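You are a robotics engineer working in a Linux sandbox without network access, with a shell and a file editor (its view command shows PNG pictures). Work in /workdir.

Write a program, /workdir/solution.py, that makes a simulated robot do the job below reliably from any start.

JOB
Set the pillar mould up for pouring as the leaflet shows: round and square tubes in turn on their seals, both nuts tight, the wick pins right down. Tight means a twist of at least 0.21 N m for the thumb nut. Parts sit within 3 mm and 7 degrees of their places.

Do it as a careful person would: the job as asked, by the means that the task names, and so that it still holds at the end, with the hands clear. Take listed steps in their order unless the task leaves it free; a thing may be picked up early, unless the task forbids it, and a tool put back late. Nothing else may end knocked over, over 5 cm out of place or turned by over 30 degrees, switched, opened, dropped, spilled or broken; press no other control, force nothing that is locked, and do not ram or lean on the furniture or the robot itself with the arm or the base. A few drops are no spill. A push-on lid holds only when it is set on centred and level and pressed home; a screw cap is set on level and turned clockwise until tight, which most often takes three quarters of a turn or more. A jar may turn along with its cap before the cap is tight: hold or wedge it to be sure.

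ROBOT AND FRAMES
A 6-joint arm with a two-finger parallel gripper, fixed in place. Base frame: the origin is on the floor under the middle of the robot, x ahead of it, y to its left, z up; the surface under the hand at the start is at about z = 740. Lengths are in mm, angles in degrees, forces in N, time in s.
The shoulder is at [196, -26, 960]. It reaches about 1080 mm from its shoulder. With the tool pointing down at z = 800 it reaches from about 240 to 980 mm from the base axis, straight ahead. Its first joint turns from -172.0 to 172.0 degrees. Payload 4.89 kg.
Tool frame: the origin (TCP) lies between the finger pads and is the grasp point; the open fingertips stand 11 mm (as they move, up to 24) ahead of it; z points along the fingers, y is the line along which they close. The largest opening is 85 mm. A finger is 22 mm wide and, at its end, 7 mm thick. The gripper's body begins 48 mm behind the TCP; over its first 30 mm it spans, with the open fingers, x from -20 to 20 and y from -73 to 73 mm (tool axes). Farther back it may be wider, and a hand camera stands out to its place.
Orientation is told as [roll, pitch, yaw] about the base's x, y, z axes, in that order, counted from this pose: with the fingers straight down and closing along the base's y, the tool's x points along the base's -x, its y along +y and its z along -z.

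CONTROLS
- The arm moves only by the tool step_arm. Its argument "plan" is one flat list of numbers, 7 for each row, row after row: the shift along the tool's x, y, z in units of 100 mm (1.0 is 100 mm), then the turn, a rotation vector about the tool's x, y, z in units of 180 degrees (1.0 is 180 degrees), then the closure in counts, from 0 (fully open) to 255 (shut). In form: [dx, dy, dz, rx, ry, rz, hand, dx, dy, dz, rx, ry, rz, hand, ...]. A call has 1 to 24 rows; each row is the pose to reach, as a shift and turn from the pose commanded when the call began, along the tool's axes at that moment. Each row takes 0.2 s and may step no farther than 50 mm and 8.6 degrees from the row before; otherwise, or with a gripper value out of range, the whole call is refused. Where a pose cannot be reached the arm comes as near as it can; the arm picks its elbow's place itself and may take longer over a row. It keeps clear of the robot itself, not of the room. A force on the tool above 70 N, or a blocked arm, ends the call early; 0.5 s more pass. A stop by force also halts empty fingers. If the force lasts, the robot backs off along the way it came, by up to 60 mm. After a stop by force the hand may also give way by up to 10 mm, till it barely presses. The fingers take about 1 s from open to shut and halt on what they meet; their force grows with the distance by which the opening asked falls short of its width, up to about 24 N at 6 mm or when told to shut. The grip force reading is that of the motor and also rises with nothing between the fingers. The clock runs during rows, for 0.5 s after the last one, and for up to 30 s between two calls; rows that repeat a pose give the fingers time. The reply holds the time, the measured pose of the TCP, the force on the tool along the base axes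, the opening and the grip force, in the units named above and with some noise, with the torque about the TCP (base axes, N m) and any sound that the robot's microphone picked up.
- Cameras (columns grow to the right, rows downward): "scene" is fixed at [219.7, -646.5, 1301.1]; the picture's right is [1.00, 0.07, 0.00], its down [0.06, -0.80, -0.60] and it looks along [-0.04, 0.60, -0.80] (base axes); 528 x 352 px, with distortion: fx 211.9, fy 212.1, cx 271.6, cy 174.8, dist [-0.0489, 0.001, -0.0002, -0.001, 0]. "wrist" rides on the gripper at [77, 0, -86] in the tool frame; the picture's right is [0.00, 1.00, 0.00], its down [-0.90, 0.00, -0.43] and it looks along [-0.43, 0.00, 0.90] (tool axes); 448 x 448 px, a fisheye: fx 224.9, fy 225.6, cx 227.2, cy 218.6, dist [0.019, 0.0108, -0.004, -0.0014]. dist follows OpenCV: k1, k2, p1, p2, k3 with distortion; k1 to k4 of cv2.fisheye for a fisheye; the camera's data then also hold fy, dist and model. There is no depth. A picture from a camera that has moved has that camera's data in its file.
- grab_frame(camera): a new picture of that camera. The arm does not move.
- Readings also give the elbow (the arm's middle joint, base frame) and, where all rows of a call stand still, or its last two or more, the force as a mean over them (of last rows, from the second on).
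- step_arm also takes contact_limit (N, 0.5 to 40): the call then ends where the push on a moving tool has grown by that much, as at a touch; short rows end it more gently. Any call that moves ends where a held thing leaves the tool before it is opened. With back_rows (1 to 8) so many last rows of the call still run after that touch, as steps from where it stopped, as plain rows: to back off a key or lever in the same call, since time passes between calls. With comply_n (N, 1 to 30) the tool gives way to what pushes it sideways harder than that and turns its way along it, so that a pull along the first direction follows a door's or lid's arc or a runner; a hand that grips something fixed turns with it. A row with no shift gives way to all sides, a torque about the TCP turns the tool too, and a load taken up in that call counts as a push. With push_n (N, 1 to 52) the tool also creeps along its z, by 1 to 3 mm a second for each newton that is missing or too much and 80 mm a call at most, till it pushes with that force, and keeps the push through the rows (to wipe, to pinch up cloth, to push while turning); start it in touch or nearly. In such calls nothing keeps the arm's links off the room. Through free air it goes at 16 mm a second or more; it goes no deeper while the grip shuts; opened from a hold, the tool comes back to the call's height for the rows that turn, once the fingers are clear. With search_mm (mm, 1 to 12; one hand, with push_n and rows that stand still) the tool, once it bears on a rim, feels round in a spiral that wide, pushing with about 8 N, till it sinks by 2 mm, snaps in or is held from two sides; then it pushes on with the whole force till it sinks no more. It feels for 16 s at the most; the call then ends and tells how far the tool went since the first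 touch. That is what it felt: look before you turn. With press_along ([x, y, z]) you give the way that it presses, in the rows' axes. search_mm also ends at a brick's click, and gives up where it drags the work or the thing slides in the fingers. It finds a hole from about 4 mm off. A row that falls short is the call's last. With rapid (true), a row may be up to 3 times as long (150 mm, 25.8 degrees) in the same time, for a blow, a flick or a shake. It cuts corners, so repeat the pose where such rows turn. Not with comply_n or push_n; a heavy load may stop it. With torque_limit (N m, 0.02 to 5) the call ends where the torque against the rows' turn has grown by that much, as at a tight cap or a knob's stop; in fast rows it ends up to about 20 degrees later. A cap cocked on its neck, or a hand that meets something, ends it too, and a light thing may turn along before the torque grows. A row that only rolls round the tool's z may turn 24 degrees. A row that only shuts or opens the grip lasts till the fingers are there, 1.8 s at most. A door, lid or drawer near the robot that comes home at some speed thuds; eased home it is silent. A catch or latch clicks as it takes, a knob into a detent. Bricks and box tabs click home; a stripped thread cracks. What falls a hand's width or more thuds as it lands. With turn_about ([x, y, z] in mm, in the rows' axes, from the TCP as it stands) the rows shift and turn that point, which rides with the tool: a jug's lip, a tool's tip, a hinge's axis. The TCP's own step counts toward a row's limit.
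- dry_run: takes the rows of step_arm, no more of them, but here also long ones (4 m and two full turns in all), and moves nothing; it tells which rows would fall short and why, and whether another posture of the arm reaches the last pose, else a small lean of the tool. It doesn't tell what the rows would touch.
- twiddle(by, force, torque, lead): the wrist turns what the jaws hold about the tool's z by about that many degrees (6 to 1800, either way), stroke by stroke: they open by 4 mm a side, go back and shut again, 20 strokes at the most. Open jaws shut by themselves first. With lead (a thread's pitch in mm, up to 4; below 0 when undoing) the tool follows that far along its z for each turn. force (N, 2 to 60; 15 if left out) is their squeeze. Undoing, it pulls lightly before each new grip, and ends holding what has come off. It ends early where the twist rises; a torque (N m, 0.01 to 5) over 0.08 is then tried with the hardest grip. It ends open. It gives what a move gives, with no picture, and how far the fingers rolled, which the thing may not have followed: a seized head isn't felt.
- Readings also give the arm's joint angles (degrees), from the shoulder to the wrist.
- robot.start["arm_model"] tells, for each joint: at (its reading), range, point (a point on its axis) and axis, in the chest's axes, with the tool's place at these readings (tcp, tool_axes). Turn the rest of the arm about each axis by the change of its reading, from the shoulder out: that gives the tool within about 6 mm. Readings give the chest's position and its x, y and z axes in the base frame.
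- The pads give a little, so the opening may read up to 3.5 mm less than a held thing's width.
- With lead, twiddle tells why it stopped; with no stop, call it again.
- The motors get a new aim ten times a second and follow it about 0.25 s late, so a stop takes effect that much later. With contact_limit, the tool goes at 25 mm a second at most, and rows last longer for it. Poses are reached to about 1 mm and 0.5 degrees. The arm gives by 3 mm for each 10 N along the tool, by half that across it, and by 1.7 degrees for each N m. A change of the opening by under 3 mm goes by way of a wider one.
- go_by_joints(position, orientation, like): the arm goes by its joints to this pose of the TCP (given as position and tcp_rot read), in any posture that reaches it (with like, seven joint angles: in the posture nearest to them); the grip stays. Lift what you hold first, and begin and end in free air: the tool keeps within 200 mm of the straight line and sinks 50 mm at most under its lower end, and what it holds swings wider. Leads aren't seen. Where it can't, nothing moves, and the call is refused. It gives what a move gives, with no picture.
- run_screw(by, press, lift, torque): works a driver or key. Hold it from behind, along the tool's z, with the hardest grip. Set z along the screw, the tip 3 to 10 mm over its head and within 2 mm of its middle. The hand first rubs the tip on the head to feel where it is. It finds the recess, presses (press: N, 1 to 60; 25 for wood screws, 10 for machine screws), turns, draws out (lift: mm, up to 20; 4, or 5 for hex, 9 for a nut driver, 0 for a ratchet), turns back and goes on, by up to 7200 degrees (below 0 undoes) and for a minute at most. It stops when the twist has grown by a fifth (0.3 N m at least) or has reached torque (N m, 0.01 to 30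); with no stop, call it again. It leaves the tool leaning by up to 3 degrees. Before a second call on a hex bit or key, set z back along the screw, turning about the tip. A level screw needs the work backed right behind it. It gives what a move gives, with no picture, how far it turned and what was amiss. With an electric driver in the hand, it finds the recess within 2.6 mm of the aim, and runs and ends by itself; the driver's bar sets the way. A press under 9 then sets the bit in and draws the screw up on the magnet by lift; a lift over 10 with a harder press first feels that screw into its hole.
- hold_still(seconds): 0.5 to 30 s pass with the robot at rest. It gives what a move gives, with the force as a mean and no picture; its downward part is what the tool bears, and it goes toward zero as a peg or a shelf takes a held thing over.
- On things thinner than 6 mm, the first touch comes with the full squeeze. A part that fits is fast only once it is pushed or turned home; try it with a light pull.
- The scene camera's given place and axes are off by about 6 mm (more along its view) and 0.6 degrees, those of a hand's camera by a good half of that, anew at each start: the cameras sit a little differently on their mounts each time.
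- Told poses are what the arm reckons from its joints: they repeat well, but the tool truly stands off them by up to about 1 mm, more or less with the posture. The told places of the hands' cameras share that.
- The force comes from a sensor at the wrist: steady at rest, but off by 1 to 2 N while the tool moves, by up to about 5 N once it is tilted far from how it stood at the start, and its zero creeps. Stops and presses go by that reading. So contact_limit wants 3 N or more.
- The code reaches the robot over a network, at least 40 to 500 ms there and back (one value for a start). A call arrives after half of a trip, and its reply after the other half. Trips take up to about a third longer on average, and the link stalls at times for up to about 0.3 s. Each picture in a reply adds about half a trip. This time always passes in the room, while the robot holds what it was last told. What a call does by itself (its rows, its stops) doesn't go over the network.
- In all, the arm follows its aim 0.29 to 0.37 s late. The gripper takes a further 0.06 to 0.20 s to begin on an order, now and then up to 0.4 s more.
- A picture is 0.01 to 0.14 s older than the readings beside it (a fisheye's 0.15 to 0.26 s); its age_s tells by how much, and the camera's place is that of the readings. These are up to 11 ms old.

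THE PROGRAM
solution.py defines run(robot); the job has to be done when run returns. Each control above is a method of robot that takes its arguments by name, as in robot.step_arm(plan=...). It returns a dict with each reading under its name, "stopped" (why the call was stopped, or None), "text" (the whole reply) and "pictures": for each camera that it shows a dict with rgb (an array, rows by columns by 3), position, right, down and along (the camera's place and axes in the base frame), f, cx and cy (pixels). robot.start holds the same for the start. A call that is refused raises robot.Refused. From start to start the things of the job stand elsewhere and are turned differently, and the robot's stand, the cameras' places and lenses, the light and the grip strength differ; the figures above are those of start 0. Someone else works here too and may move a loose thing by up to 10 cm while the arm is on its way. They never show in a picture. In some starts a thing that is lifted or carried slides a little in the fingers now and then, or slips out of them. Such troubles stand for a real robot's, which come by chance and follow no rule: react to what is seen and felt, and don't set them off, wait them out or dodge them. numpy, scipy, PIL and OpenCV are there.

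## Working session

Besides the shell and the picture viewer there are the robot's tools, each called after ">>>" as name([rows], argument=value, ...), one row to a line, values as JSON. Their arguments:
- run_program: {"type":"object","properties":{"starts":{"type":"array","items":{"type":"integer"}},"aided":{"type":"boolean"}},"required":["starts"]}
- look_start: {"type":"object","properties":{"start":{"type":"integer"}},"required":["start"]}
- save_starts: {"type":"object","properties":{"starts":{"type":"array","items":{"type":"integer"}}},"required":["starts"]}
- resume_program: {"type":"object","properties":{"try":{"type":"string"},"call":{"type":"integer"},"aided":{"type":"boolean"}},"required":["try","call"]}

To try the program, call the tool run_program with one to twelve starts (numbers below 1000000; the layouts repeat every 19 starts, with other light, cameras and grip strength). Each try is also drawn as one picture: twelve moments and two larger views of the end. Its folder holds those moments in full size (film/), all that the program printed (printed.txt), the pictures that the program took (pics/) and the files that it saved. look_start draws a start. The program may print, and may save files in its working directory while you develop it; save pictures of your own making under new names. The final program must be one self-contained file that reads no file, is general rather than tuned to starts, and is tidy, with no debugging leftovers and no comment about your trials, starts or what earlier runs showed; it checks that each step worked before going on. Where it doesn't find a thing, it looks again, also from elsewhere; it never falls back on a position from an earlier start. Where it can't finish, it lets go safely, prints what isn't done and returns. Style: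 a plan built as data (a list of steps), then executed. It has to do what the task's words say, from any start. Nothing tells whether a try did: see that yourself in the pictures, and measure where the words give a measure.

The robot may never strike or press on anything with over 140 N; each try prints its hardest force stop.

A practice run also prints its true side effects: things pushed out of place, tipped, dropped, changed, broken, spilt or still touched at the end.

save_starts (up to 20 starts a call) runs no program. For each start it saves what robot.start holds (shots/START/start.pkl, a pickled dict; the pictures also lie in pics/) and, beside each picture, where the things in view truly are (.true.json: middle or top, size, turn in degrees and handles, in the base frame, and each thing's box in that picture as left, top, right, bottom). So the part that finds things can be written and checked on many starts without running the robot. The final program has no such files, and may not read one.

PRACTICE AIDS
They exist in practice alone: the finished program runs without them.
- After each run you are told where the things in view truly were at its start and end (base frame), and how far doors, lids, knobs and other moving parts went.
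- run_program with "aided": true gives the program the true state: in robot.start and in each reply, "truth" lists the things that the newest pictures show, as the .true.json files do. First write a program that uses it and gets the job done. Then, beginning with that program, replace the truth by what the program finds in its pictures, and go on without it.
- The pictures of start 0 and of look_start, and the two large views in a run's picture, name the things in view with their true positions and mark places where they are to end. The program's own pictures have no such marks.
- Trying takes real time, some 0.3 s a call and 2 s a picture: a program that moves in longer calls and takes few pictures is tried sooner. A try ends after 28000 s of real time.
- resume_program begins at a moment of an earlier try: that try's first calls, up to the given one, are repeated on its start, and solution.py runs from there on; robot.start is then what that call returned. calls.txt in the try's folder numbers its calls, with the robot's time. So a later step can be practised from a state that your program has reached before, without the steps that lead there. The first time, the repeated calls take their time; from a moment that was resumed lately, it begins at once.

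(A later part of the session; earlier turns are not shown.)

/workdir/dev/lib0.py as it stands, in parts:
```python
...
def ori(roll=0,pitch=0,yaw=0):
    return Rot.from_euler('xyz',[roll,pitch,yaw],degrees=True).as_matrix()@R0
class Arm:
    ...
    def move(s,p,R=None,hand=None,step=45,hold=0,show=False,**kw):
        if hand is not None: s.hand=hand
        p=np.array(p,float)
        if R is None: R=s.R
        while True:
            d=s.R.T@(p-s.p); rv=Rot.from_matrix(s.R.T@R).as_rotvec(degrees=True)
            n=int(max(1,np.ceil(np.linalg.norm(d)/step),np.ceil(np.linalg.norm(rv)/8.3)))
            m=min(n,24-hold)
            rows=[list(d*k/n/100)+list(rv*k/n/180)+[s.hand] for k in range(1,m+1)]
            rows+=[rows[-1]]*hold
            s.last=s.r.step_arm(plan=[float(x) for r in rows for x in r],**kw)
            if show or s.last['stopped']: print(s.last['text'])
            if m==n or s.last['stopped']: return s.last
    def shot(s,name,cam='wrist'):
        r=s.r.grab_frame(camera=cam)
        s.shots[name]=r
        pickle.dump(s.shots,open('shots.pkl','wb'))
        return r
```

View /workdir/v/a.png

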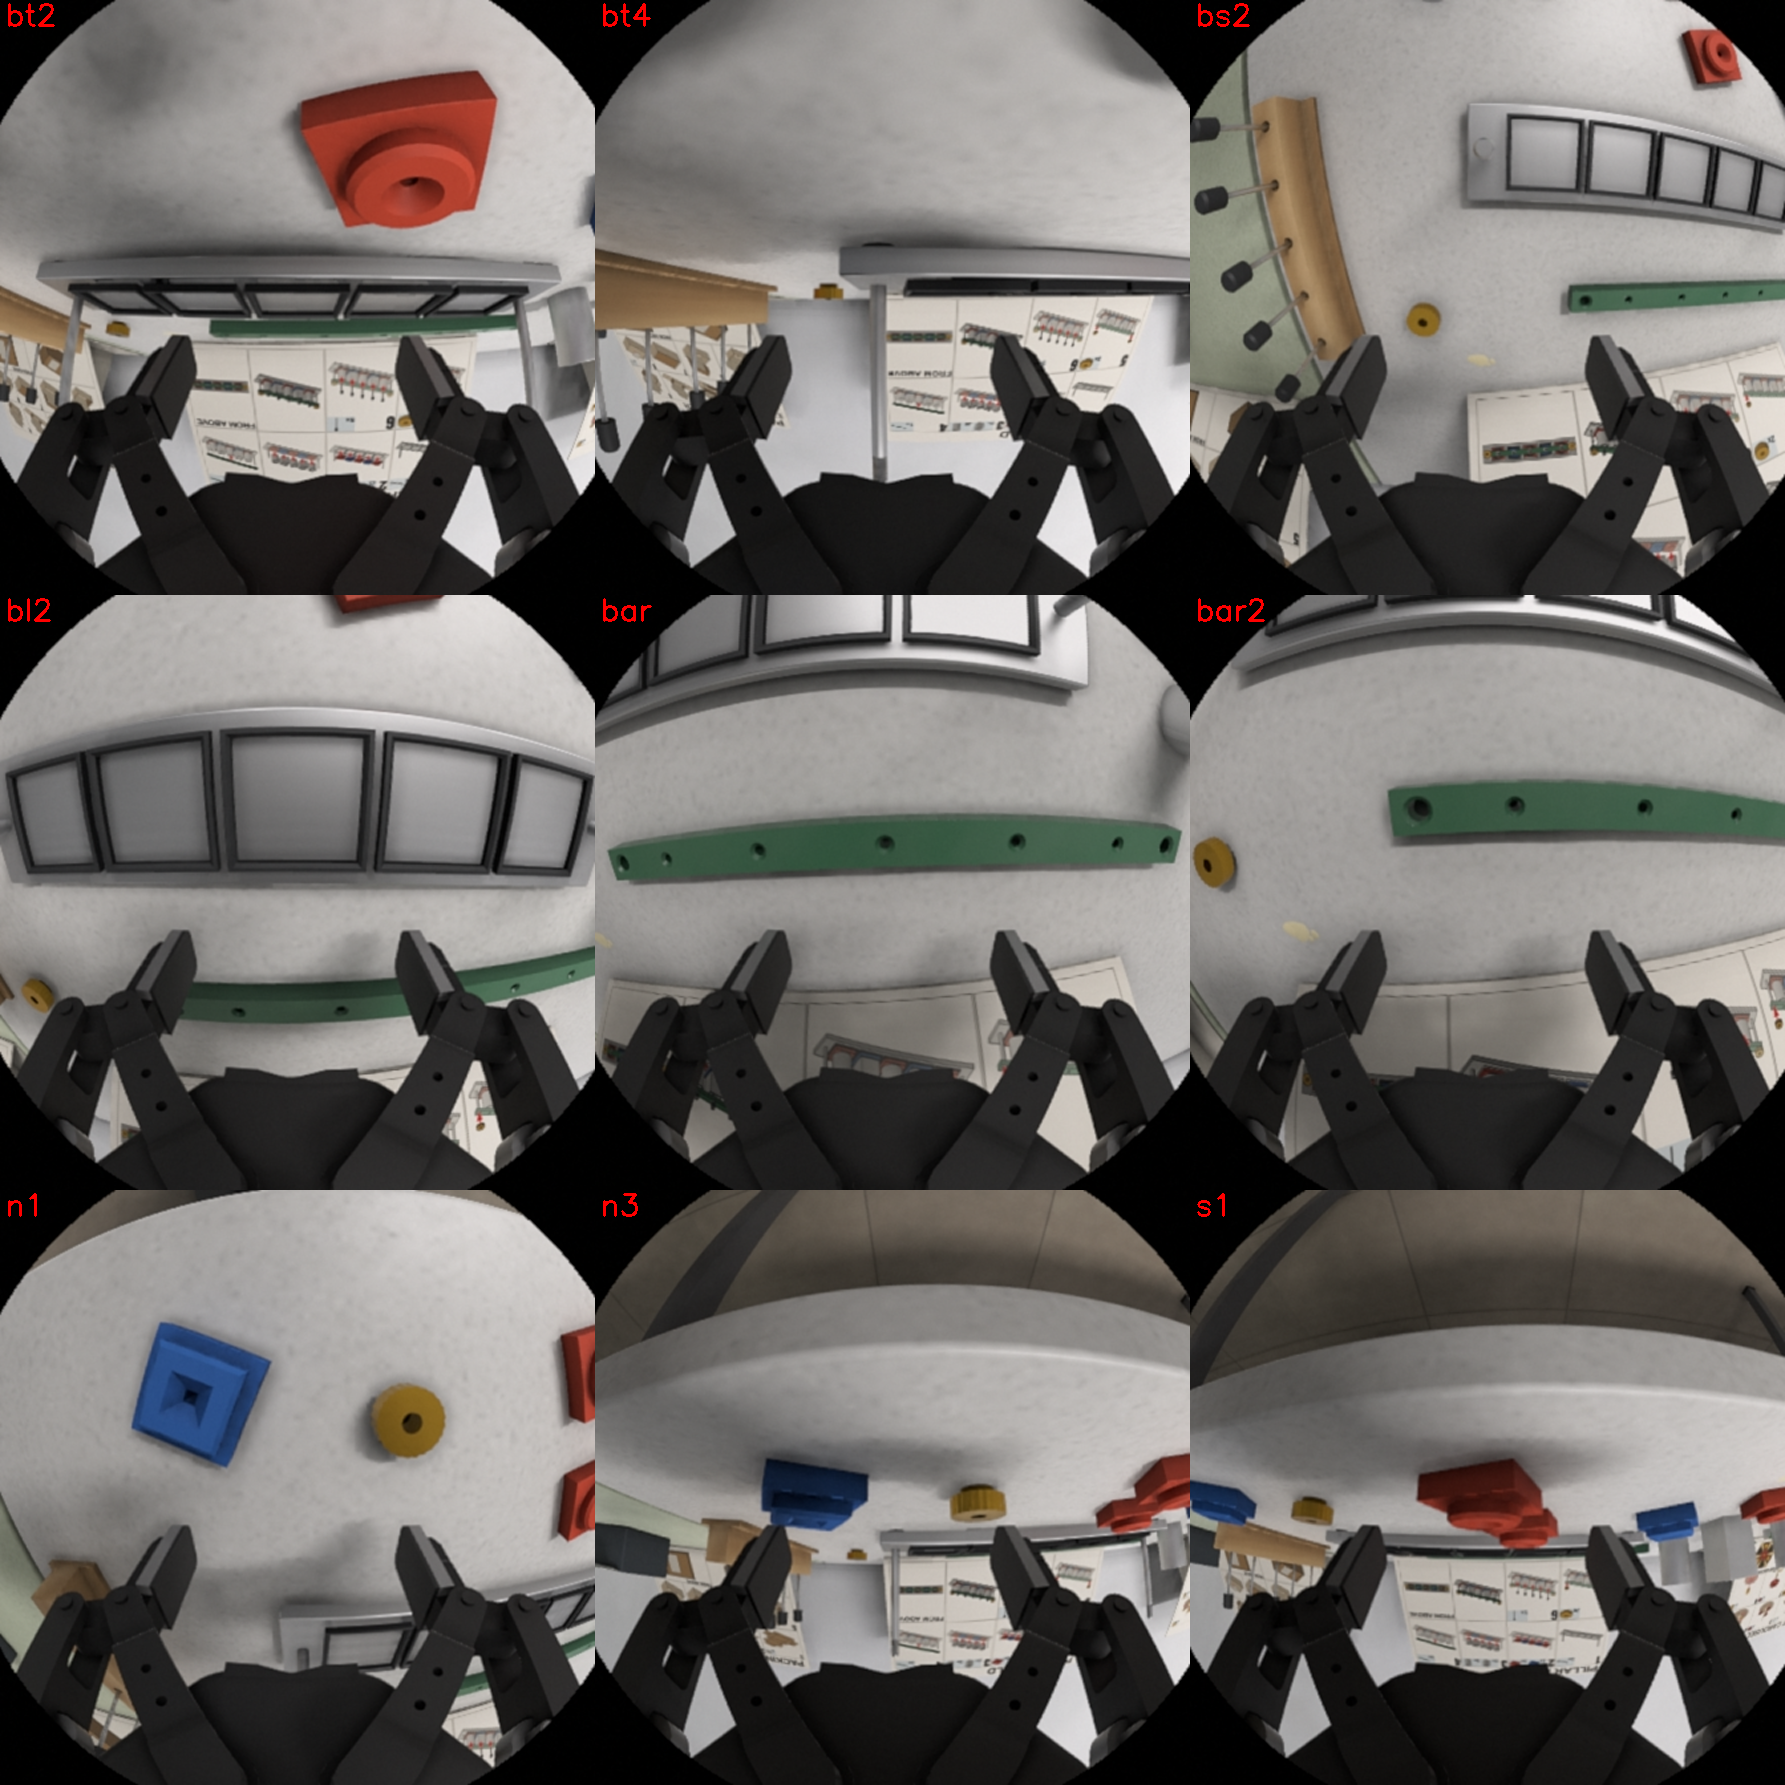

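```bash
cd /workdir; cat > dev/crop.py <<'EOF'
import sys,pickle,cv2,numpy as np
d=pickle.load(open(sys.argv[1]+'/shots.pkl','rb'))
ims=[]
S=580
for a in sys.argv[2:]:
    n,x,y,h=a.split(','); x,y,h=int(x),int(y),int(h)
    p=list(d[n]['pictures'].values())[0]
    k=S/(2*h)
    M=np.array([[k,0,S/2-k*x],[0,k,S/2-k*y]])
    im=cv2.warpAffine(p['rgb'][:,:,::-1],M,(S,S),flags=cv2.INTER_CUBIC)
    im=(255*(im/255.)**0.7).astype(np.uint8)
    cv2.putText(im,a,(5,25),0,.7,(0,0,255),2); ims.append(im)
c=3
while len(ims)%c and len(ims)>c: ims.append(ims[0]*0)
cv2.imwrite('/workdir/v/a.png',np.vstack([np.hstack(ims[i:i+c]) for i in range(0,len(ims),c)]))
EOF
python3 dev/crop.py runs/004_start1 bt4,224,270,100 bl2,224,155,75 bar2,185,160,45 n3,220,230,90 p2,224,230,120 bl,50,150,50
```

```text
(no output)
```

View /workdir/v/a.png

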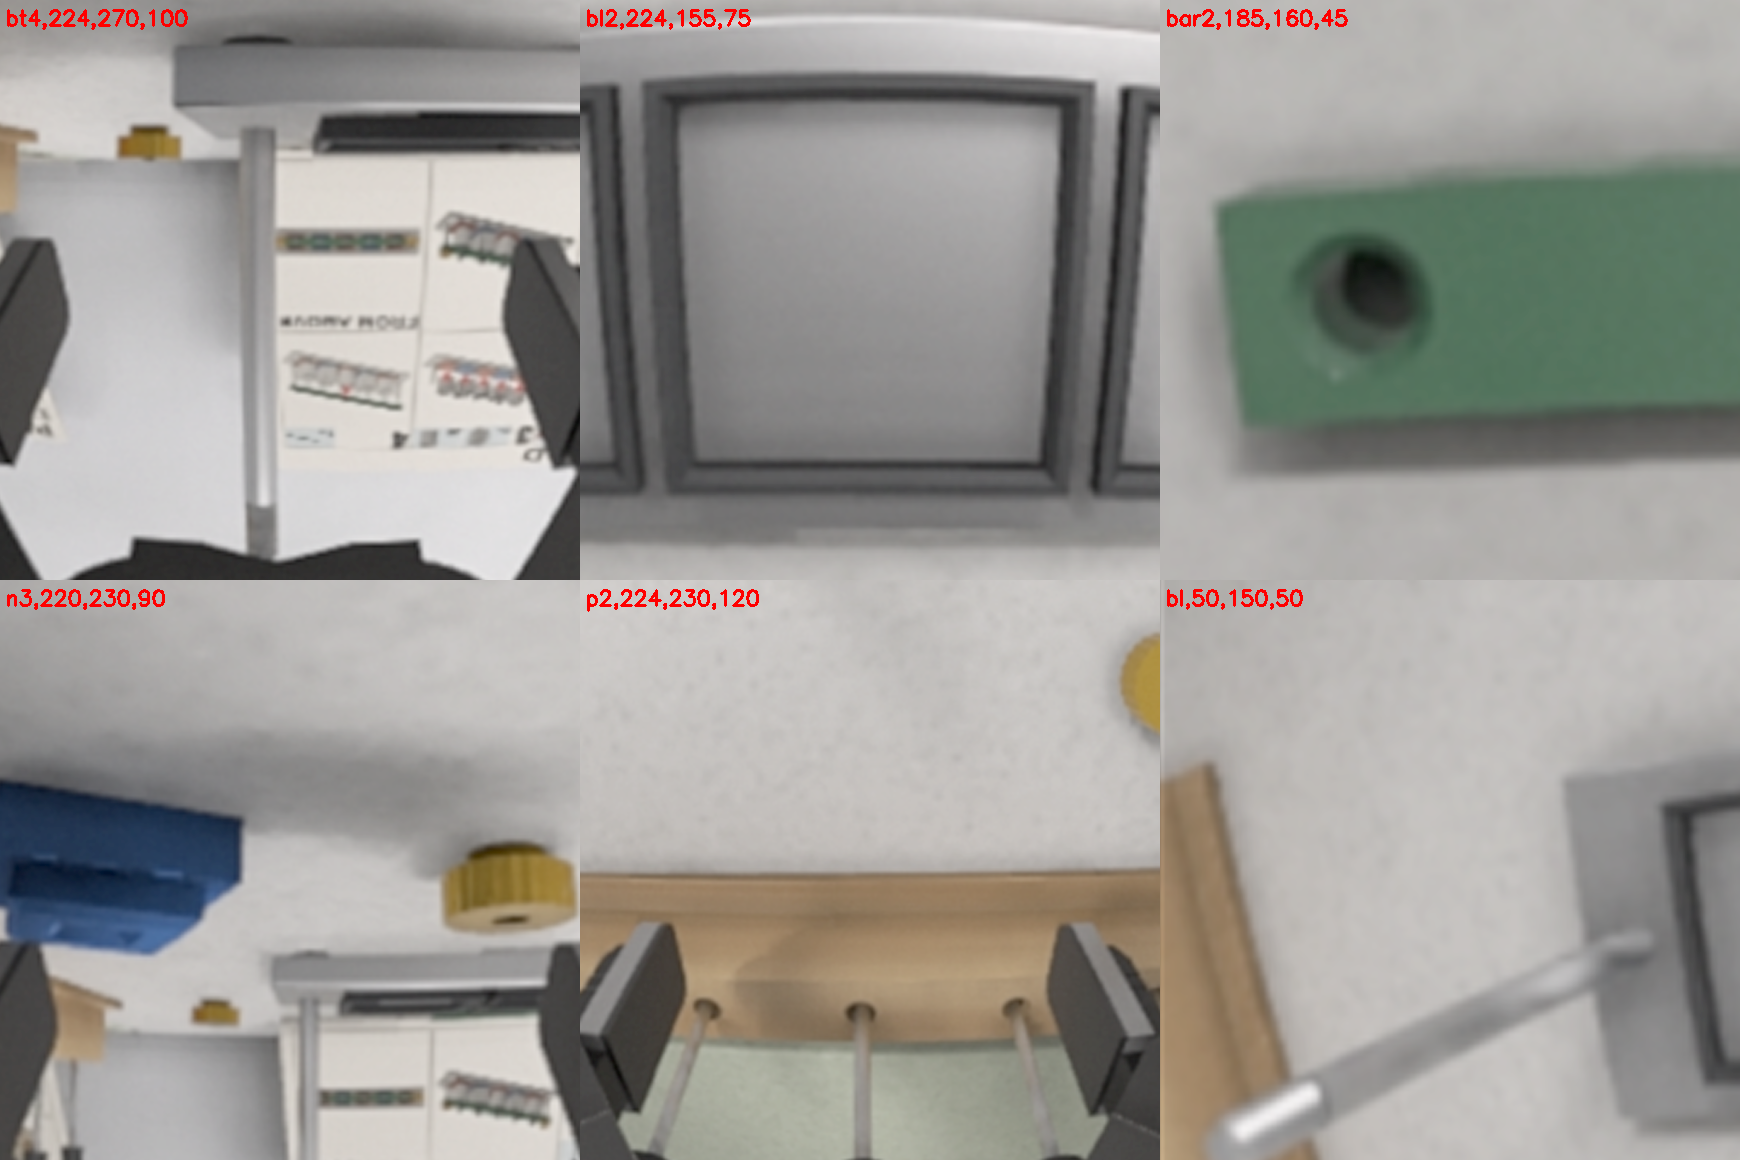

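```bash
cd /workdir; cat > dev/geo.py <<'EOF'
import numpy as np, cv2, pickle
from scipy.spatial.transform import Rotation as Rot
from scipy.optimize import least_squares
from scipy import ndimage as ndi
class Cam:
    def __init__(s,p,corr=np.zeros(6),intr=np.zeros(5)):
        s.pic=p; A=np.array([p['right'],p['down'],p['along']],float)
        U,_,V=np.linalg.svd(A); A=U@V
        s.c=np.array(p['position'],float)+A.T@corr[:3]; s.A=Rot.from_rotvec(corr[3:6],degrees=True).as_matrix()@A
        s.f=np.array([p['f'],p['fy']])+intr[:2]; s.pp=np.array([p['cx'],p['cy']])+intr[2:4]; s.k=np.array(p['dist'],float)[:4].copy(); s.k[0]+=intr[4]/100; s.rgb=p['rgb']
    def proj(s,P):
        q=(np.asarray(P,float)-s.c)@s.A.T; r=np.hypot(q[...,0],q[...,1]); t=np.arctan2(r,q[...,2]); t2=t*t;k=s.k
        d=t*(1+t2*(k[0]+t2*(k[1]+t2*(k[2]+t2*k[3]))))
        return q[...,:2]*(d/np.maximum(r,1e-9))[...,None]*s.f+s.pp
    def ray(s,uv):
        m=(np.asarray(uv,float)-s.pp)/s.f; d=np.linalg.norm(m,axis=-1); t=d.copy();k=s.k
        for _ in range(12):
            t2=t*t; t=d/(1+t2*(k[0]+t2*(k[1]+t2*(k[2]+t2*k[3]))))
        q=np.concatenate([m*(np.sin(t)/np.maximum(d,1e-9))[...,None],np.cos(t)[...,None]],-1)
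        return q@s.A
    def onz(s,uv,z):
        r=s.ray(uv); return s.c+r*((z-s.c[2])/r[...,2])[...,None]
    def ortho(s,o,ex,ey,w,h,res):
        X,Y=np.meshgrid(np.arange(-w,w,res),np.arange(-h,h,res))
        uv=s.proj(np.array(o)+X[...,None]*np.array(ex)+Y[...,None]*np.array(ey)).astype(np.float32)
        return cv2.remap(s.rgb,uv[...,0],uv[...,1],cv2.INTER_CUBIC)
def grid(im,w,h,res,step=5):
    im=np.ascontiguousarray((255*(im[:,:,::-1]/255.)**.7).astype(np.uint8))
    for x in np.arange(-(w//step)*step,w,step):
        for y in np.arange(-(h//step)*step,h,step):
            cv2.circle(im,(int(round((x+w)/res)),int(round((y+h)/res))),2 if x%10==0 and y%10==0 else 1,(0,255,255) if x==0 or y==0 else (255,0,255),-1)
    return im
def rz(a):
    a=np.radians(a); return np.array([[np.cos(a),-np.sin(a),0],[np.sin(a),np.cos(a),0],[0,0,1]])
def free(uv):
    x,y=uv[...,0],uv[...,1]
    return (np.hypot(x-227,y-219)<245)&(x>4)&(x<443)&(y>4)&((y<245)|((np.abs(x-222)<68)&(y<345)))
EOF
cat > dev/fitbase.py <<'EOF'
import sys; sys.path.insert(0,'dev')
from geo import *
d=pickle.load(open('runs/004_start1/shots.pkl','rb'))
names=['b-49','b41','b100','b-139','bt1','bs','bs2','bl','bl2','bl3','bar']
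pics=[d[n]['pictures']['wrist'] for n in names]
def model(x,c):
    bx,by,yaw,P,a,b,z0,zt,zc=x[:9]
    R=rz(yaw); o=np.array([bx,by,740]); cl=R.T@(c-o)
    pts=[];T=[];N=[]
    for i in range(-2,3):
        for n in ([1,0,0],[-1,0,0],[0,1,0],[0,-1,0]):
            n=np.array(n,float); t=np.array([-n[1],n[0],0]); cen=np.array([i*P,0,0])
            for r,sg in ((a,-1),(b,1)):
                if sg==1 and n[0]!=0 and i*n[0]!=2: continue
                vis=((cl-cen)@n-r)*sg>0
                z=z0 if vis else (zt if sg==1 else zc)
                for s in np.linspace(-18,18,7):
                    pts.append(cen+n*r+t*s+[0,0,z]);T.append(t);N.append(n*sg)
    return np.array(pts)@R.T+o,np.array(T)@R.T,np.array(N)@R.T
def measure(cam,P,T,N,rng):
    uv=cam.proj(P); t=cam.proj(P+T*.1)-uv; n=np.stack([t[:,1],-t[:,0]],1); n/=np.linalg.norm(n,axis=1)[:,None]
    n*=np.sign(((cam.proj(P+N*.1)-uv)*n).sum(1))[:,None]
    g=cam.rgb.astype(float).mean(2)
    s=np.arange(-rng-1,rng+1.01,.25)
    q=uv[:,None]+s[None,:,None]*n[:,None]
    pr=ndi.map_coordinates(g,[q[...,1],q[...,0]],order=3,mode='nearest')
    gr=ndi.gaussian_filter1d(pr,2,axis=1,order=1)*4
    k=gr[:,4:-4].argmax(1)+4; i=np.arange(len(k))
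    a,b,c=gr[i,k-1],gr[i,k],gr[i,k+1]
    off=s[k]+.25*np.clip((a-c)/(2*(a-2*b+c)-1e-9),-1,1)
    steep=(cam.c[2]-P[:,2])/np.maximum(1e-3,np.abs(((cam.c-P)*N).sum(1)))>1
    ok=free(uv)&(b>8)&steep
    return uv+off[:,None]*n,n,ok
for fitintr in (0,1):
    x=np.array([658,-412,41,58,23.5,26.5,14,19,17.]+[0]*11+[0])
    for it,rng in enumerate((6,4,3,2,1.5,1.5)):
        obs=[]
        for p in pics:
            cam=Cam(p,x[9:15],x[15:20]); obs.append(measure(cam,*model(x,cam.c),rng))
        def res(x,sep=False):
            out=[]
            for p,(m,n,ok) in zip(pics,obs):
                cam=Cam(p,x[9:15],x[15:20]); out.append((((cam.proj(model(x,cam.c)[0])-m)*n).sum(1)+x[20])[ok])
            if sep: return out
            return np.concatenate(out+[x[9:12]/30,x[12:15]/3,x[15:20]*(.01 if fitintr else 1000)])
        r=least_squares(res,x,loss='soft_l1',f_scale=.3,max_nfev=8); x=r.x
    print(np.round(x,2)); print([round(float(np.sqrt(np.mean(o**2))),2) for o in res(x,True)],[round(float(np.median(abs(o))),2) for o in res(x,True)])
    if not fitintr: np.save('dev/x1.npy',x)
EOF
time python3 dev/fitbase.py
```

```text
[ 6.5843e+02 -4.1128e+02  4.0650e+01  5.8020e+01  2.3440e+01  2.7120e+01
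  1.4400e+01  1.9000e+01  1.7580e+01  2.4300e+00  2.3700e+00  1.6600e+00
 -4.0000e-02 -2.8000e-01 -3.0000e-02  0.0000e+00 -0.0000e+00 -0.0000e+00
 -0.0000e+00 -0.0000e+00 -3.2000e-01]
[0.23, 0.3, 0.26, 0.22, 0.22, 0.23, 0.21, 0.26, 0.28, 0.21, 0.83] [0.17, 0.17, 0.22, 0.14, 0.13, 0.2, 0.18, 0.16, 0.13, 0.12, 0.28]
[ 6.5841e+02 -4.1129e+02  4.0660e+01  5.8000e+01  2.3450e+01  2.7140e+01
  1.4520e+01  1.9120e+01  1.7640e+01  2.3000e+00  2.2600e+00  1.9900e+00
 -2.0000e-02 -1.3000e-01 -2.0000e-02 -2.8000e-01 -9.5000e-01 -7.0000e-01
 -2.3000e-01  5.0000e-02 -3.2000e-01]
[0.22, 0.28, 0.25, 0.22, 0.23, 0.22, 0.23, 0.24, 0.22, 0.23, 0.87] [0.17, 0.18, 0.2, 0.14, 0.14, 0.18, 0.18, 0.16, 0.13, 0.14, 0.34]
real	0m19.789s
user	0m22.529s
sys	0m0.186s
```

```bash
cd /workdir; cat > dev/m1.py <<'EOF'
import sys; sys.path.insert(0,'dev')
from geo import *
np.set_printoptions(suppress=True,precision=2)
d=pickle.load(open('runs/004_start1/shots.pkl','rb')); d.update(pickle.load(open('runs/003_start1/shots.pkl','rb')))
x=np.load('dev/x1.npy')
C=lambda n:Cam(d[n]['pictures']['wrist'],x[9:15])
Z=np.array([0,0,1.])
R=rz(x[2]); B=np.array([x[0],x[1],740])
ims=[]
def add(n,o,ex,ey,w,step=5):
    res=w/290; ims.append(grid(C(n).ortho(o,ex,ey,w,w,res),w,w,res,step)[:580,:580])
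if __name__=='__main__':
    add('bt4',B+R@[-155,0,60],R[:,0],-Z,65)
    add('bl',B+R@[-155,0,100],R[:,0],-Z,30)
    add('bs2',B+R@[-155,0,120],R[:,0],R[:,1],15)
    r=rz(-116); add('s2',[540,-268,761],r[:,0],r[:,1],30)
    r=rz(-164); add('seal2',[404,-421,761],r[:,0],r[:,1],30)
    r=rz(43); add('bar2',np.array([793,-442,754])-140*r[:,0],r[:,0],r[:,1],35)
    add('n1',[475,-373,755],r[:,0],r[:,1],20)
    add('n3',[475,-373,750],r[:,0],-Z,20)
    r=rz(-136); add('tubes',[814,-191,805],r[:,0],r[:,1],30)
    cv2.imwrite('v/a.png',np.vstack([np.hstack(ims[i:i+3]) for i in range(0,len(ims),3)]))
EOF
python3 dev/m1.py
```

```text
(no output)
```

View /workdir/v/a.png

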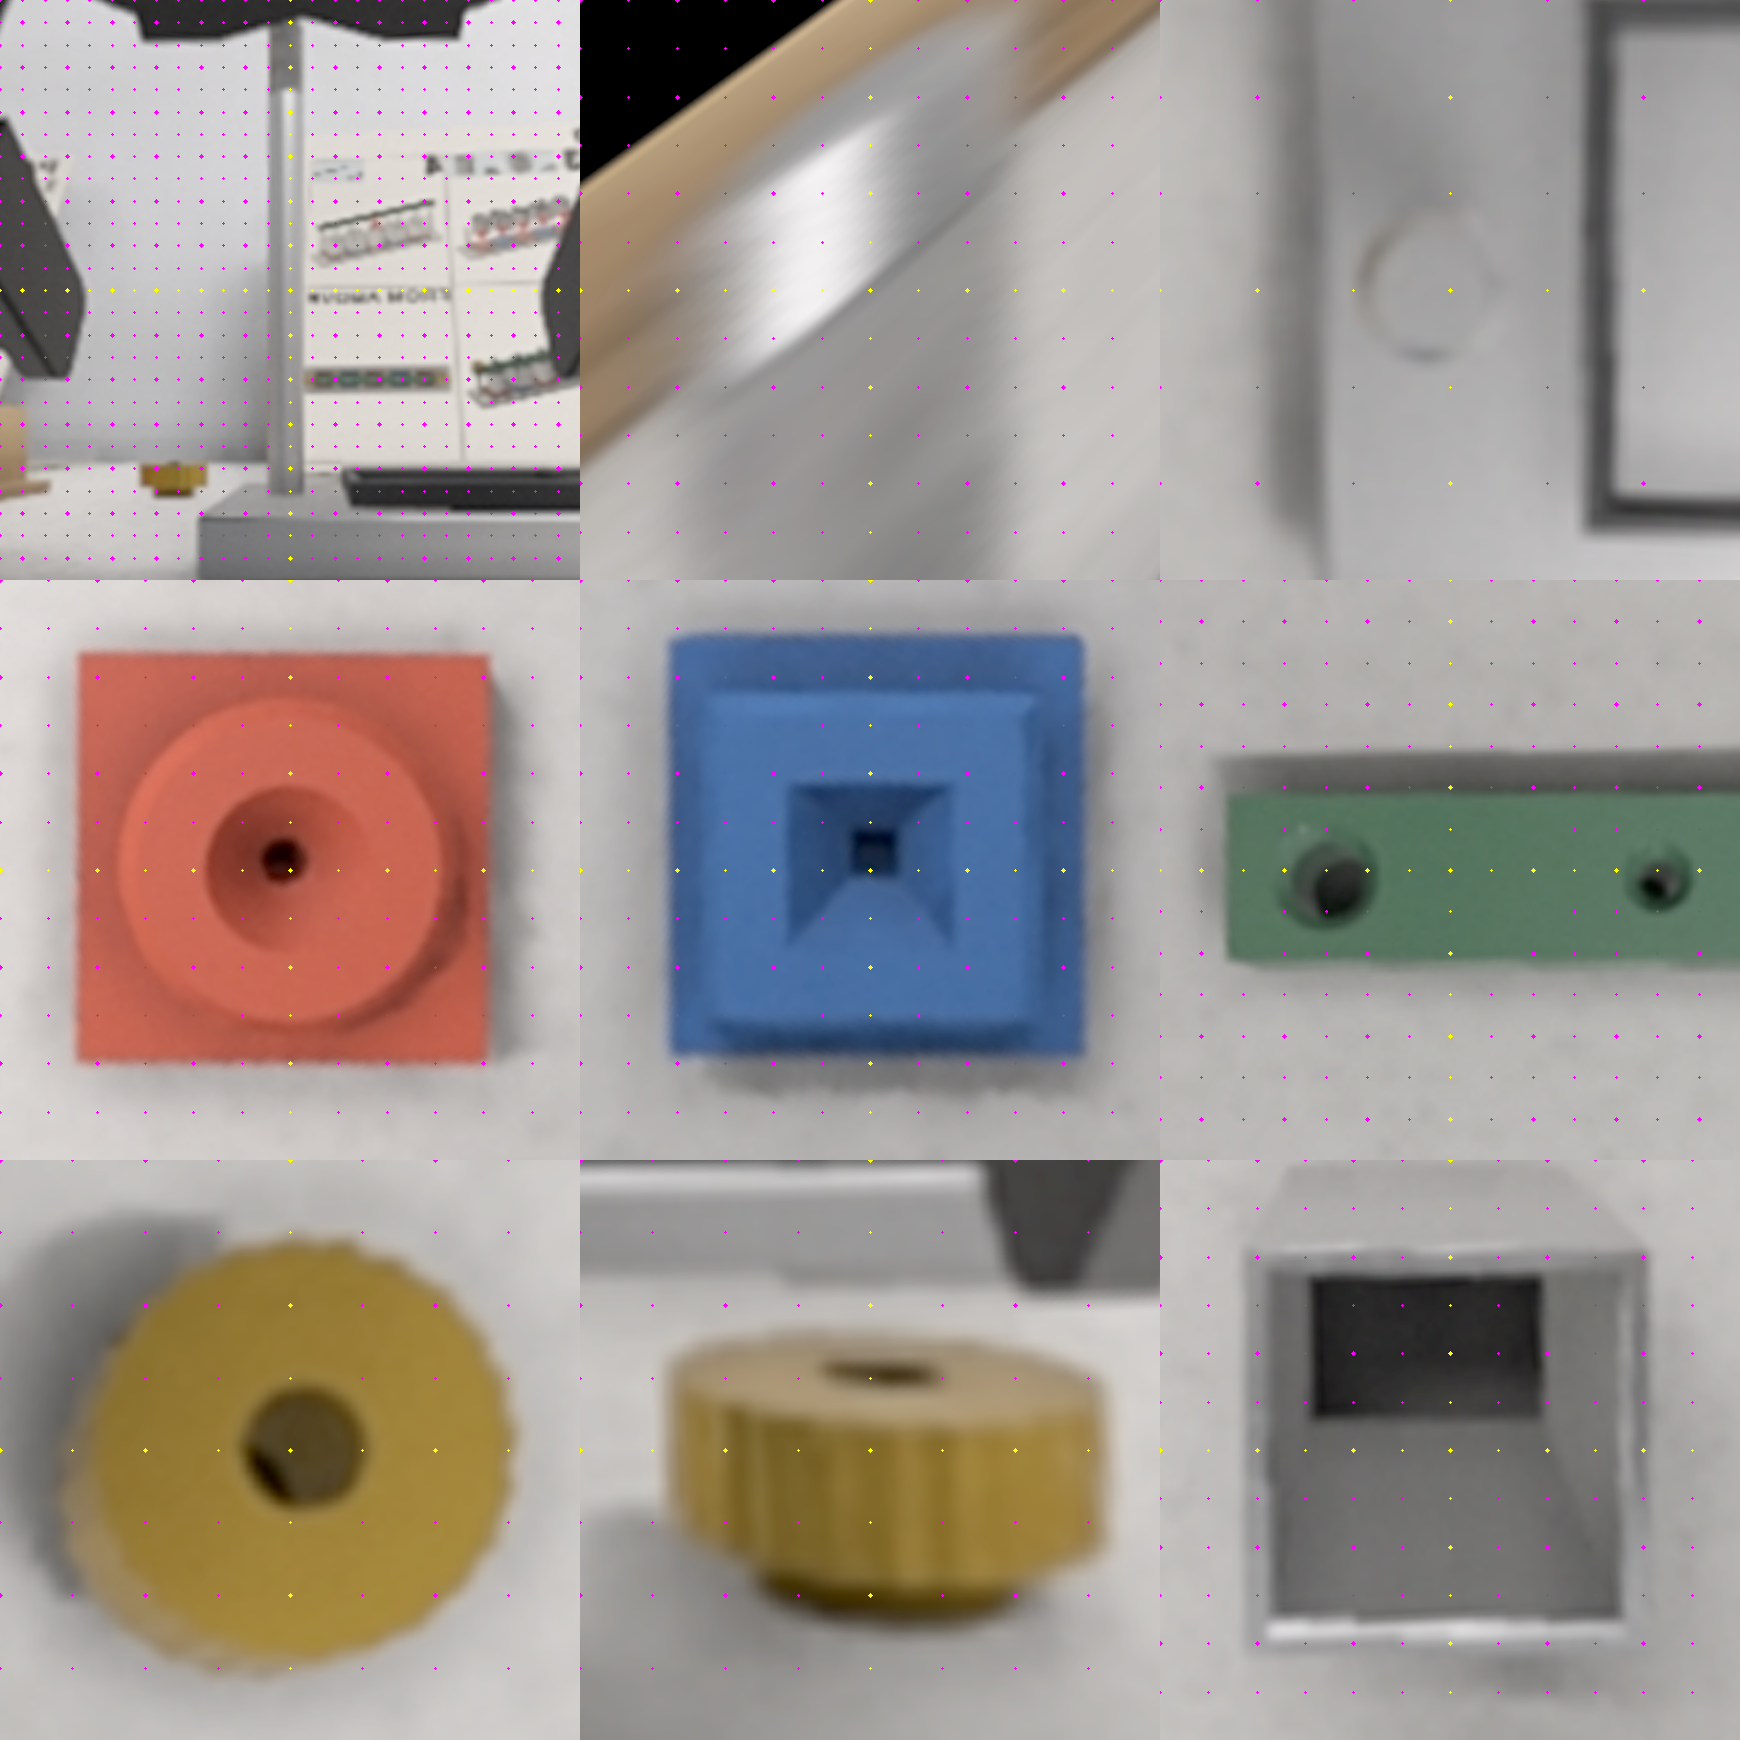

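```bash
cd /workdir; cat >> dev/lib0.py <<'EOF'
    def say(s,tag):
        r=s.last; print(tag,'t',r['time_s'],r['position'],r['tcp_rot'],'F',r['wrist_force'],'T',r['ft_torque'],'gap',r['finger_gap'],r['grasp_force'],'j6',r['joint angles'][-1],r['stopped'],{k:v for k,v in r.items() if k not in ('stopped', 'text', 'time_s', 'position', 'tcp_rot', 'wrist_force', 'ft_torque', 'finger_gap', 'grasp_force', 'joint angles', 'elbow', "joints allow a turn about the tool's z of", 'chest position', 'chest axes', 'truth', 'pictures','arm_model')})
    def go(s,p,yaw,fine=0,**kw):
        cur=s.last['joint angles'][0]-s.last['joint angles'][-1]
        p=np.array(p,float)
        if abs(yaw-cur)>150: s.move((s.p+p)/2,ori(yaw=(yaw+cur)/2),**kw)
        s.move(p,ori(yaw=yaw),**kw)
        for i in range(fine): s.move(p,ori(yaw=yaw),hold=1)
    def grip(s,gap,hold=0):
        s.hand=int(np.clip(round((85.2-gap)/0.3325),0,255)); s.last=s.r.step_arm(plan=[0,0,0,0,0,0,s.hand]*(1+hold))
    def dz(s,d,step=3,**kw):
        n=int(np.ceil(abs(d)/step)); s.last=s.r.step_arm(plan=[x for k in range(1,n+1) for x in [0,0,d*k/n/100,0,0,0,s.hand]],**kw)
    def still(s,t=.5): s.last=s.r.hold_still(seconds=t)
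Z=np.array([0,0,1.])
EOF
sed -i "s/if show or s.last\['stopped'\]: print(s.last\['text'\])/if show or s.last['stopped']: s.say('move')/" dev/lib0.py
sed -i "s/s.shots\[name\]=r/r['pose']=(s.p,s.R); r['gap']=s.last['finger_gap']; s.shots[name]=r/" dev/lib0.py
cat dev/lib0.py > solution.py; cat >> solution.py <<'EOF'
def run(robot):
    a=Arm(robot)
    B=np.array([658.43,-411.28,740.]); by=40.65; u=np.array([np.cos(np.radians(by)),np.sin(np.radians(by)),0]); v=np.array([u[1],-u[0],0])
    for p,y in ((B+150*Z,by),(B+60*Z,by)):
        print('target',p,y)
        a.go(p,y); a.say('go')
        for i in range(2): a.still(); a.say('still')
        for i in range(4): a.go(p,y); a.say('corr')
    a.grip(5)
    a.dz(30,contact_limit=4); a.say('touch pocket'); a.still(); a.say('still')
    a.dz(1); a.say('1'); a.still(); a.say('still'); a.dz(1); a.still(); a.say('2'); a.dz(-3); a.still(); a.say('-1')
    a.dz(-25,25)
    a.go(B+60*Z+70*v,by); a.dz(45,contact_limit=4); a.say('touch table'); a.still(); a.say('still');a.dz(1); a.still(); a.say('2')
    a.dz(-60,30)
    def seal(name,xy,yaw,i,yo):
        a.go([*xy,830],yaw,hand=60); a.go([*xy,740+21.7+5],yaw,fine=1); a.say('at'); a.shot(name+'a')
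        a.grip(0); a.say('grip'); a.dz(-40,20); a.say('lift'); a.shot(name+'b')
        t=B+58*i*u
        a.go(B+70*Z,yo); a.go(t+50*Z,yo,fine=2); a.say('hover'); a.shot(name+'c')
        a.dz(14,1,contact_limit=4); a.say('down'); a.still(); a.say('still'); a.shot(name+'s','scene')
        a.grip(60); a.say('open'); a.dz(-30,30); a.shot(name+'d'); a.go(B+80*Z,yo)
    seal('s0',[612,-310],61,2,by)
    seal('s1',[697,-227],-8,1,by)
    def tube(name,xy,yaw,i,yo):
        a.go([*a.p[:2],960],yo)
        a.go([*xy,960],yaw,hand=60); a.go([*xy,740+65+22-20],yaw,fine=1); a.say('at'); a.shot(name+'a')
        a.grip(0); a.say('grip'); a.dz(-140,30); a.say('lift'); a.shot(name+'b')
        t=B+58*i*u
        a.go(t+207*Z,yo); a.go(t+(67+15+21+4)*Z,yo,fine=2); a.say('hover'); a.shot(name+'c')
        a.dz(20,1,contact_limit=4); a.say('down'); a.still(); a.say('still'); a.dz(3); a.still(); a.say('push');a.dz(-3)
        a.grip(60); a.say('open'); a.dz(-30,30); a.shot(name+'d')
    tube('t0',[867,-270],-49,2,by)
    tube('t1',[814,-191],44,1,by)
EOF
```

```text
(no output)
```

>>> run_program(starts=[1], aided=true)

```text
start 1: the program ran to its end; ended at 142 s after 110 calls; force stops 0; side effects: none; picture: runs/005_start1/film.png
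truly, at the start (base frame, mm): mould base middle [658.0, -412.0, 800.0], turned -139.0 degrees; round mould seal middle [734.0, -139.0, 750.0], turned -27.0 degrees; round mould tube middle [795.0, -1.0, 772.0], turned 177.0 degrees; wick pin middle [397.0, -591.0, 799.0], turned -134.0 degrees; square mould seal middle [697.0, -227.0, 750.0], turned -8.0 degrees; square mould tube middle [814.0, -191.0, 772.0], turned -136.0 degrees; wick pin middle [427.0, -622.0, 799.0], turned -134.0 degrees; round mould seal middle [612.0, -310.0, 750.0], turned 61.0 degrees; round mould tube middle [884.0, -116.0, 772.0], turned 142.0 degrees; wick pin middle [462.0, -654.0, 799.0], turned -134.0 degrees; square mould seal middle [404.0, -421.0, 750.0], turned -164.0 degrees; square mould tube middle [954.0, -211.0, 772.0], turned -86.0 degrees; wick pin middle [492.0, -685.0, 799.0], turned -134.0 degrees; round mould seal middle [540.0, -268.0, 750.0], turned -116.0 degrees; round mould tube middle [867.0, -270.0, 772.0], turned -130.0 degrees; wick pin middle [525.0, -715.0, 799.0], turned -134.0 degrees
truly, at the end (base frame, mm): mould base middle [658.0, -412.0, 800.0], turned -139.0 degrees; round mould tube middle [795.0, -1.0, 772.0], turned 177.0 degrees; wick pin middle [397.0, -591.0, 799.0], turned -134.0 degrees; square mould seal middle [702.0, -374.0, 764.0], turned 41.0 degrees; square mould tube middle [703.0, -374.0, 799.0], turned -139.0 degrees; wick pin middle [427.0, -622.0, 799.0], turned -134.0 degrees; round mould tube middle [884.0, -116.0, 772.0], turned 142.0 degrees; wick pin middle [462.0, -654.0, 799.0], turned -134.0 degrees; square mould seal middle [404.0, -421.0, 750.0], turned -164.0 degrees; square mould tube middle [954.0, -211.0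, 772.0], turned -86.0 degrees; wick pin middle [492.0, -685.0, 799.0], turned -134.0 degrees; round mould seal middle [540.0, -268.0, 750.0], turned -116.0 degrees; round mould tube middle [746.0, -335.0, 799.0], turned -41.0 degrees; wick pin middle [525.0, -715.0, 799.0], turned -134.0 degrees; clamp bar middle [793.0, -442.0, 747.0], turned 43.0 degrees; thumb nut middle [475.0, -373.0, 747.0], turned -36.0 degrees
gap 41.5 28.0 j6 21.5 None {}
hover t 101.8 [745.9, -335.4, 847.3] [0.2, -0.2, 40.8] F [0.3, -0.4, -1.0] T [0.07, 0.03, 0.0] gap 41.5 27.9 j6 -77.0 None {}
down t 105.9 [746.2, -335.3, 833.6] [0.2, -0.2, 40.8] F [-0.7, -0.9, 0.3] T [0.13, -0.11, 0.0] gap 41.5 28.2 j6 -77.0 stopped in row 16: the force on the tool changed by as much as was asked; the commanded pose now lies on the row's line, as far along as the tool got {'stopped in row 16': "the force on the tool changed by as much as was asked; the commanded pose now lies on the row's line, as far along as the tool got"}
still t 107.0 [746.2, -335.3, 833.7] [0.2, -0.2, 40.8] F [-0.6, -0.6, -0.2] T [0.07, -0.09, -0.01] gap 41.5 28.0 j6 -77.0 None {'mean force': [-0.58, -0.7, 0.24]}
push t 109.2 [746.3, -335.4, 833.6] [0.1, -0.3, 40.8] F [-1.9, 0.2, 6.0] T [0.12, -0.08, 0.0] gap 41.5 28.1 j6 -77.0 None {'mean force': [-1.93, 0.19, 5.84]}
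open t 111.6 [746.4, -335.4, 833.6] [0.2, -0.2, 40.8] F [-0.6, -0.9, 0.6] T [0.14, -0.09, -0.01] gap 59.5 0.0 j6 -77.0 None {'mean force': [-0.53, -0.94, 0.53]}
at t 120.4 [813.9, -190.8, 806.9] [0.0, -0.1, 43.7] F [0.0, -1.1, -0.3] T [0.17, 0.0, 0.0] gap 65.5 0.0 j6 -67.8 None {}
grip t 122.9 [813.8, -190.7, 807.1] [0.0, -0.1, 43.7] F [0.4, -1.1, 0.3] T [0.18, 0.07, 0.0] gap 42.0 29.0 j6 -67.8 None {'mean force': [0.04, -1.12, 0.17]}
lift t 124.7 [813.7, -190.8, 946.9] [0.2, 0.1, 43.7] F [0.3, -0.1, -0.9] T [0.02, 0.05, -0.01] gap 42.0 29.1 j6 -67.8 None {}
hover t 130.5 [702.4, -373.6, 847.1] [0.0, -0.1, 40.6] F [0.6, -0.9, -0.5] T [0.15, 0.09, 0.01] gap 42.0 28.8 j6 -81.2 None {}
down t 134.7 [702.5, -373.8, 834.2] [0.0, -0.1, 40.6] F [-0.6, -0.4, -0.1] T [0.08, -0.07, 0.0] gap 42.0 28.6 j6 -81.2 stopped in row 17: the force on the tool changed by as much as was asked; the commanded pose now lies on the row's line, as far along as the tool got {'stopped in row 17': "the force on the tool changed by as much as was asked; the commanded pose now lies on the row's line, as far along as the tool got"}
still t 135.8 [702.5, -373.5, 834.4] [-0.2, 0.2, 40.6] F [0.0, -0.3, 0.8] T [0.26, -0.05, -0.01] gap 42.0 28.9 j6 -81.1 None {'mean force': [-0.38, -0.46, 0.35]}
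push t 138.0 [702.6, -373.8, 834.2] [-0.1, 0.1, 40.6] F [-1.0, -0.5, 6.4] T [0.34, -0.02, 0.01] gap 42.0 28.9 j6 -81.2 None {'mean force': [-1.32, -0.51, 6.32]}
open t 140.5 [702.6, -373.6, 834.4] [-0.2, 0.2, 41.1] F [-0.9, -0.9, 0.4] T [0.13, -0.12, 0.0] gap 60.0 0.0 j6 -81.6 None {'mean force': [-0.58, -0.87, 0.43]}
```

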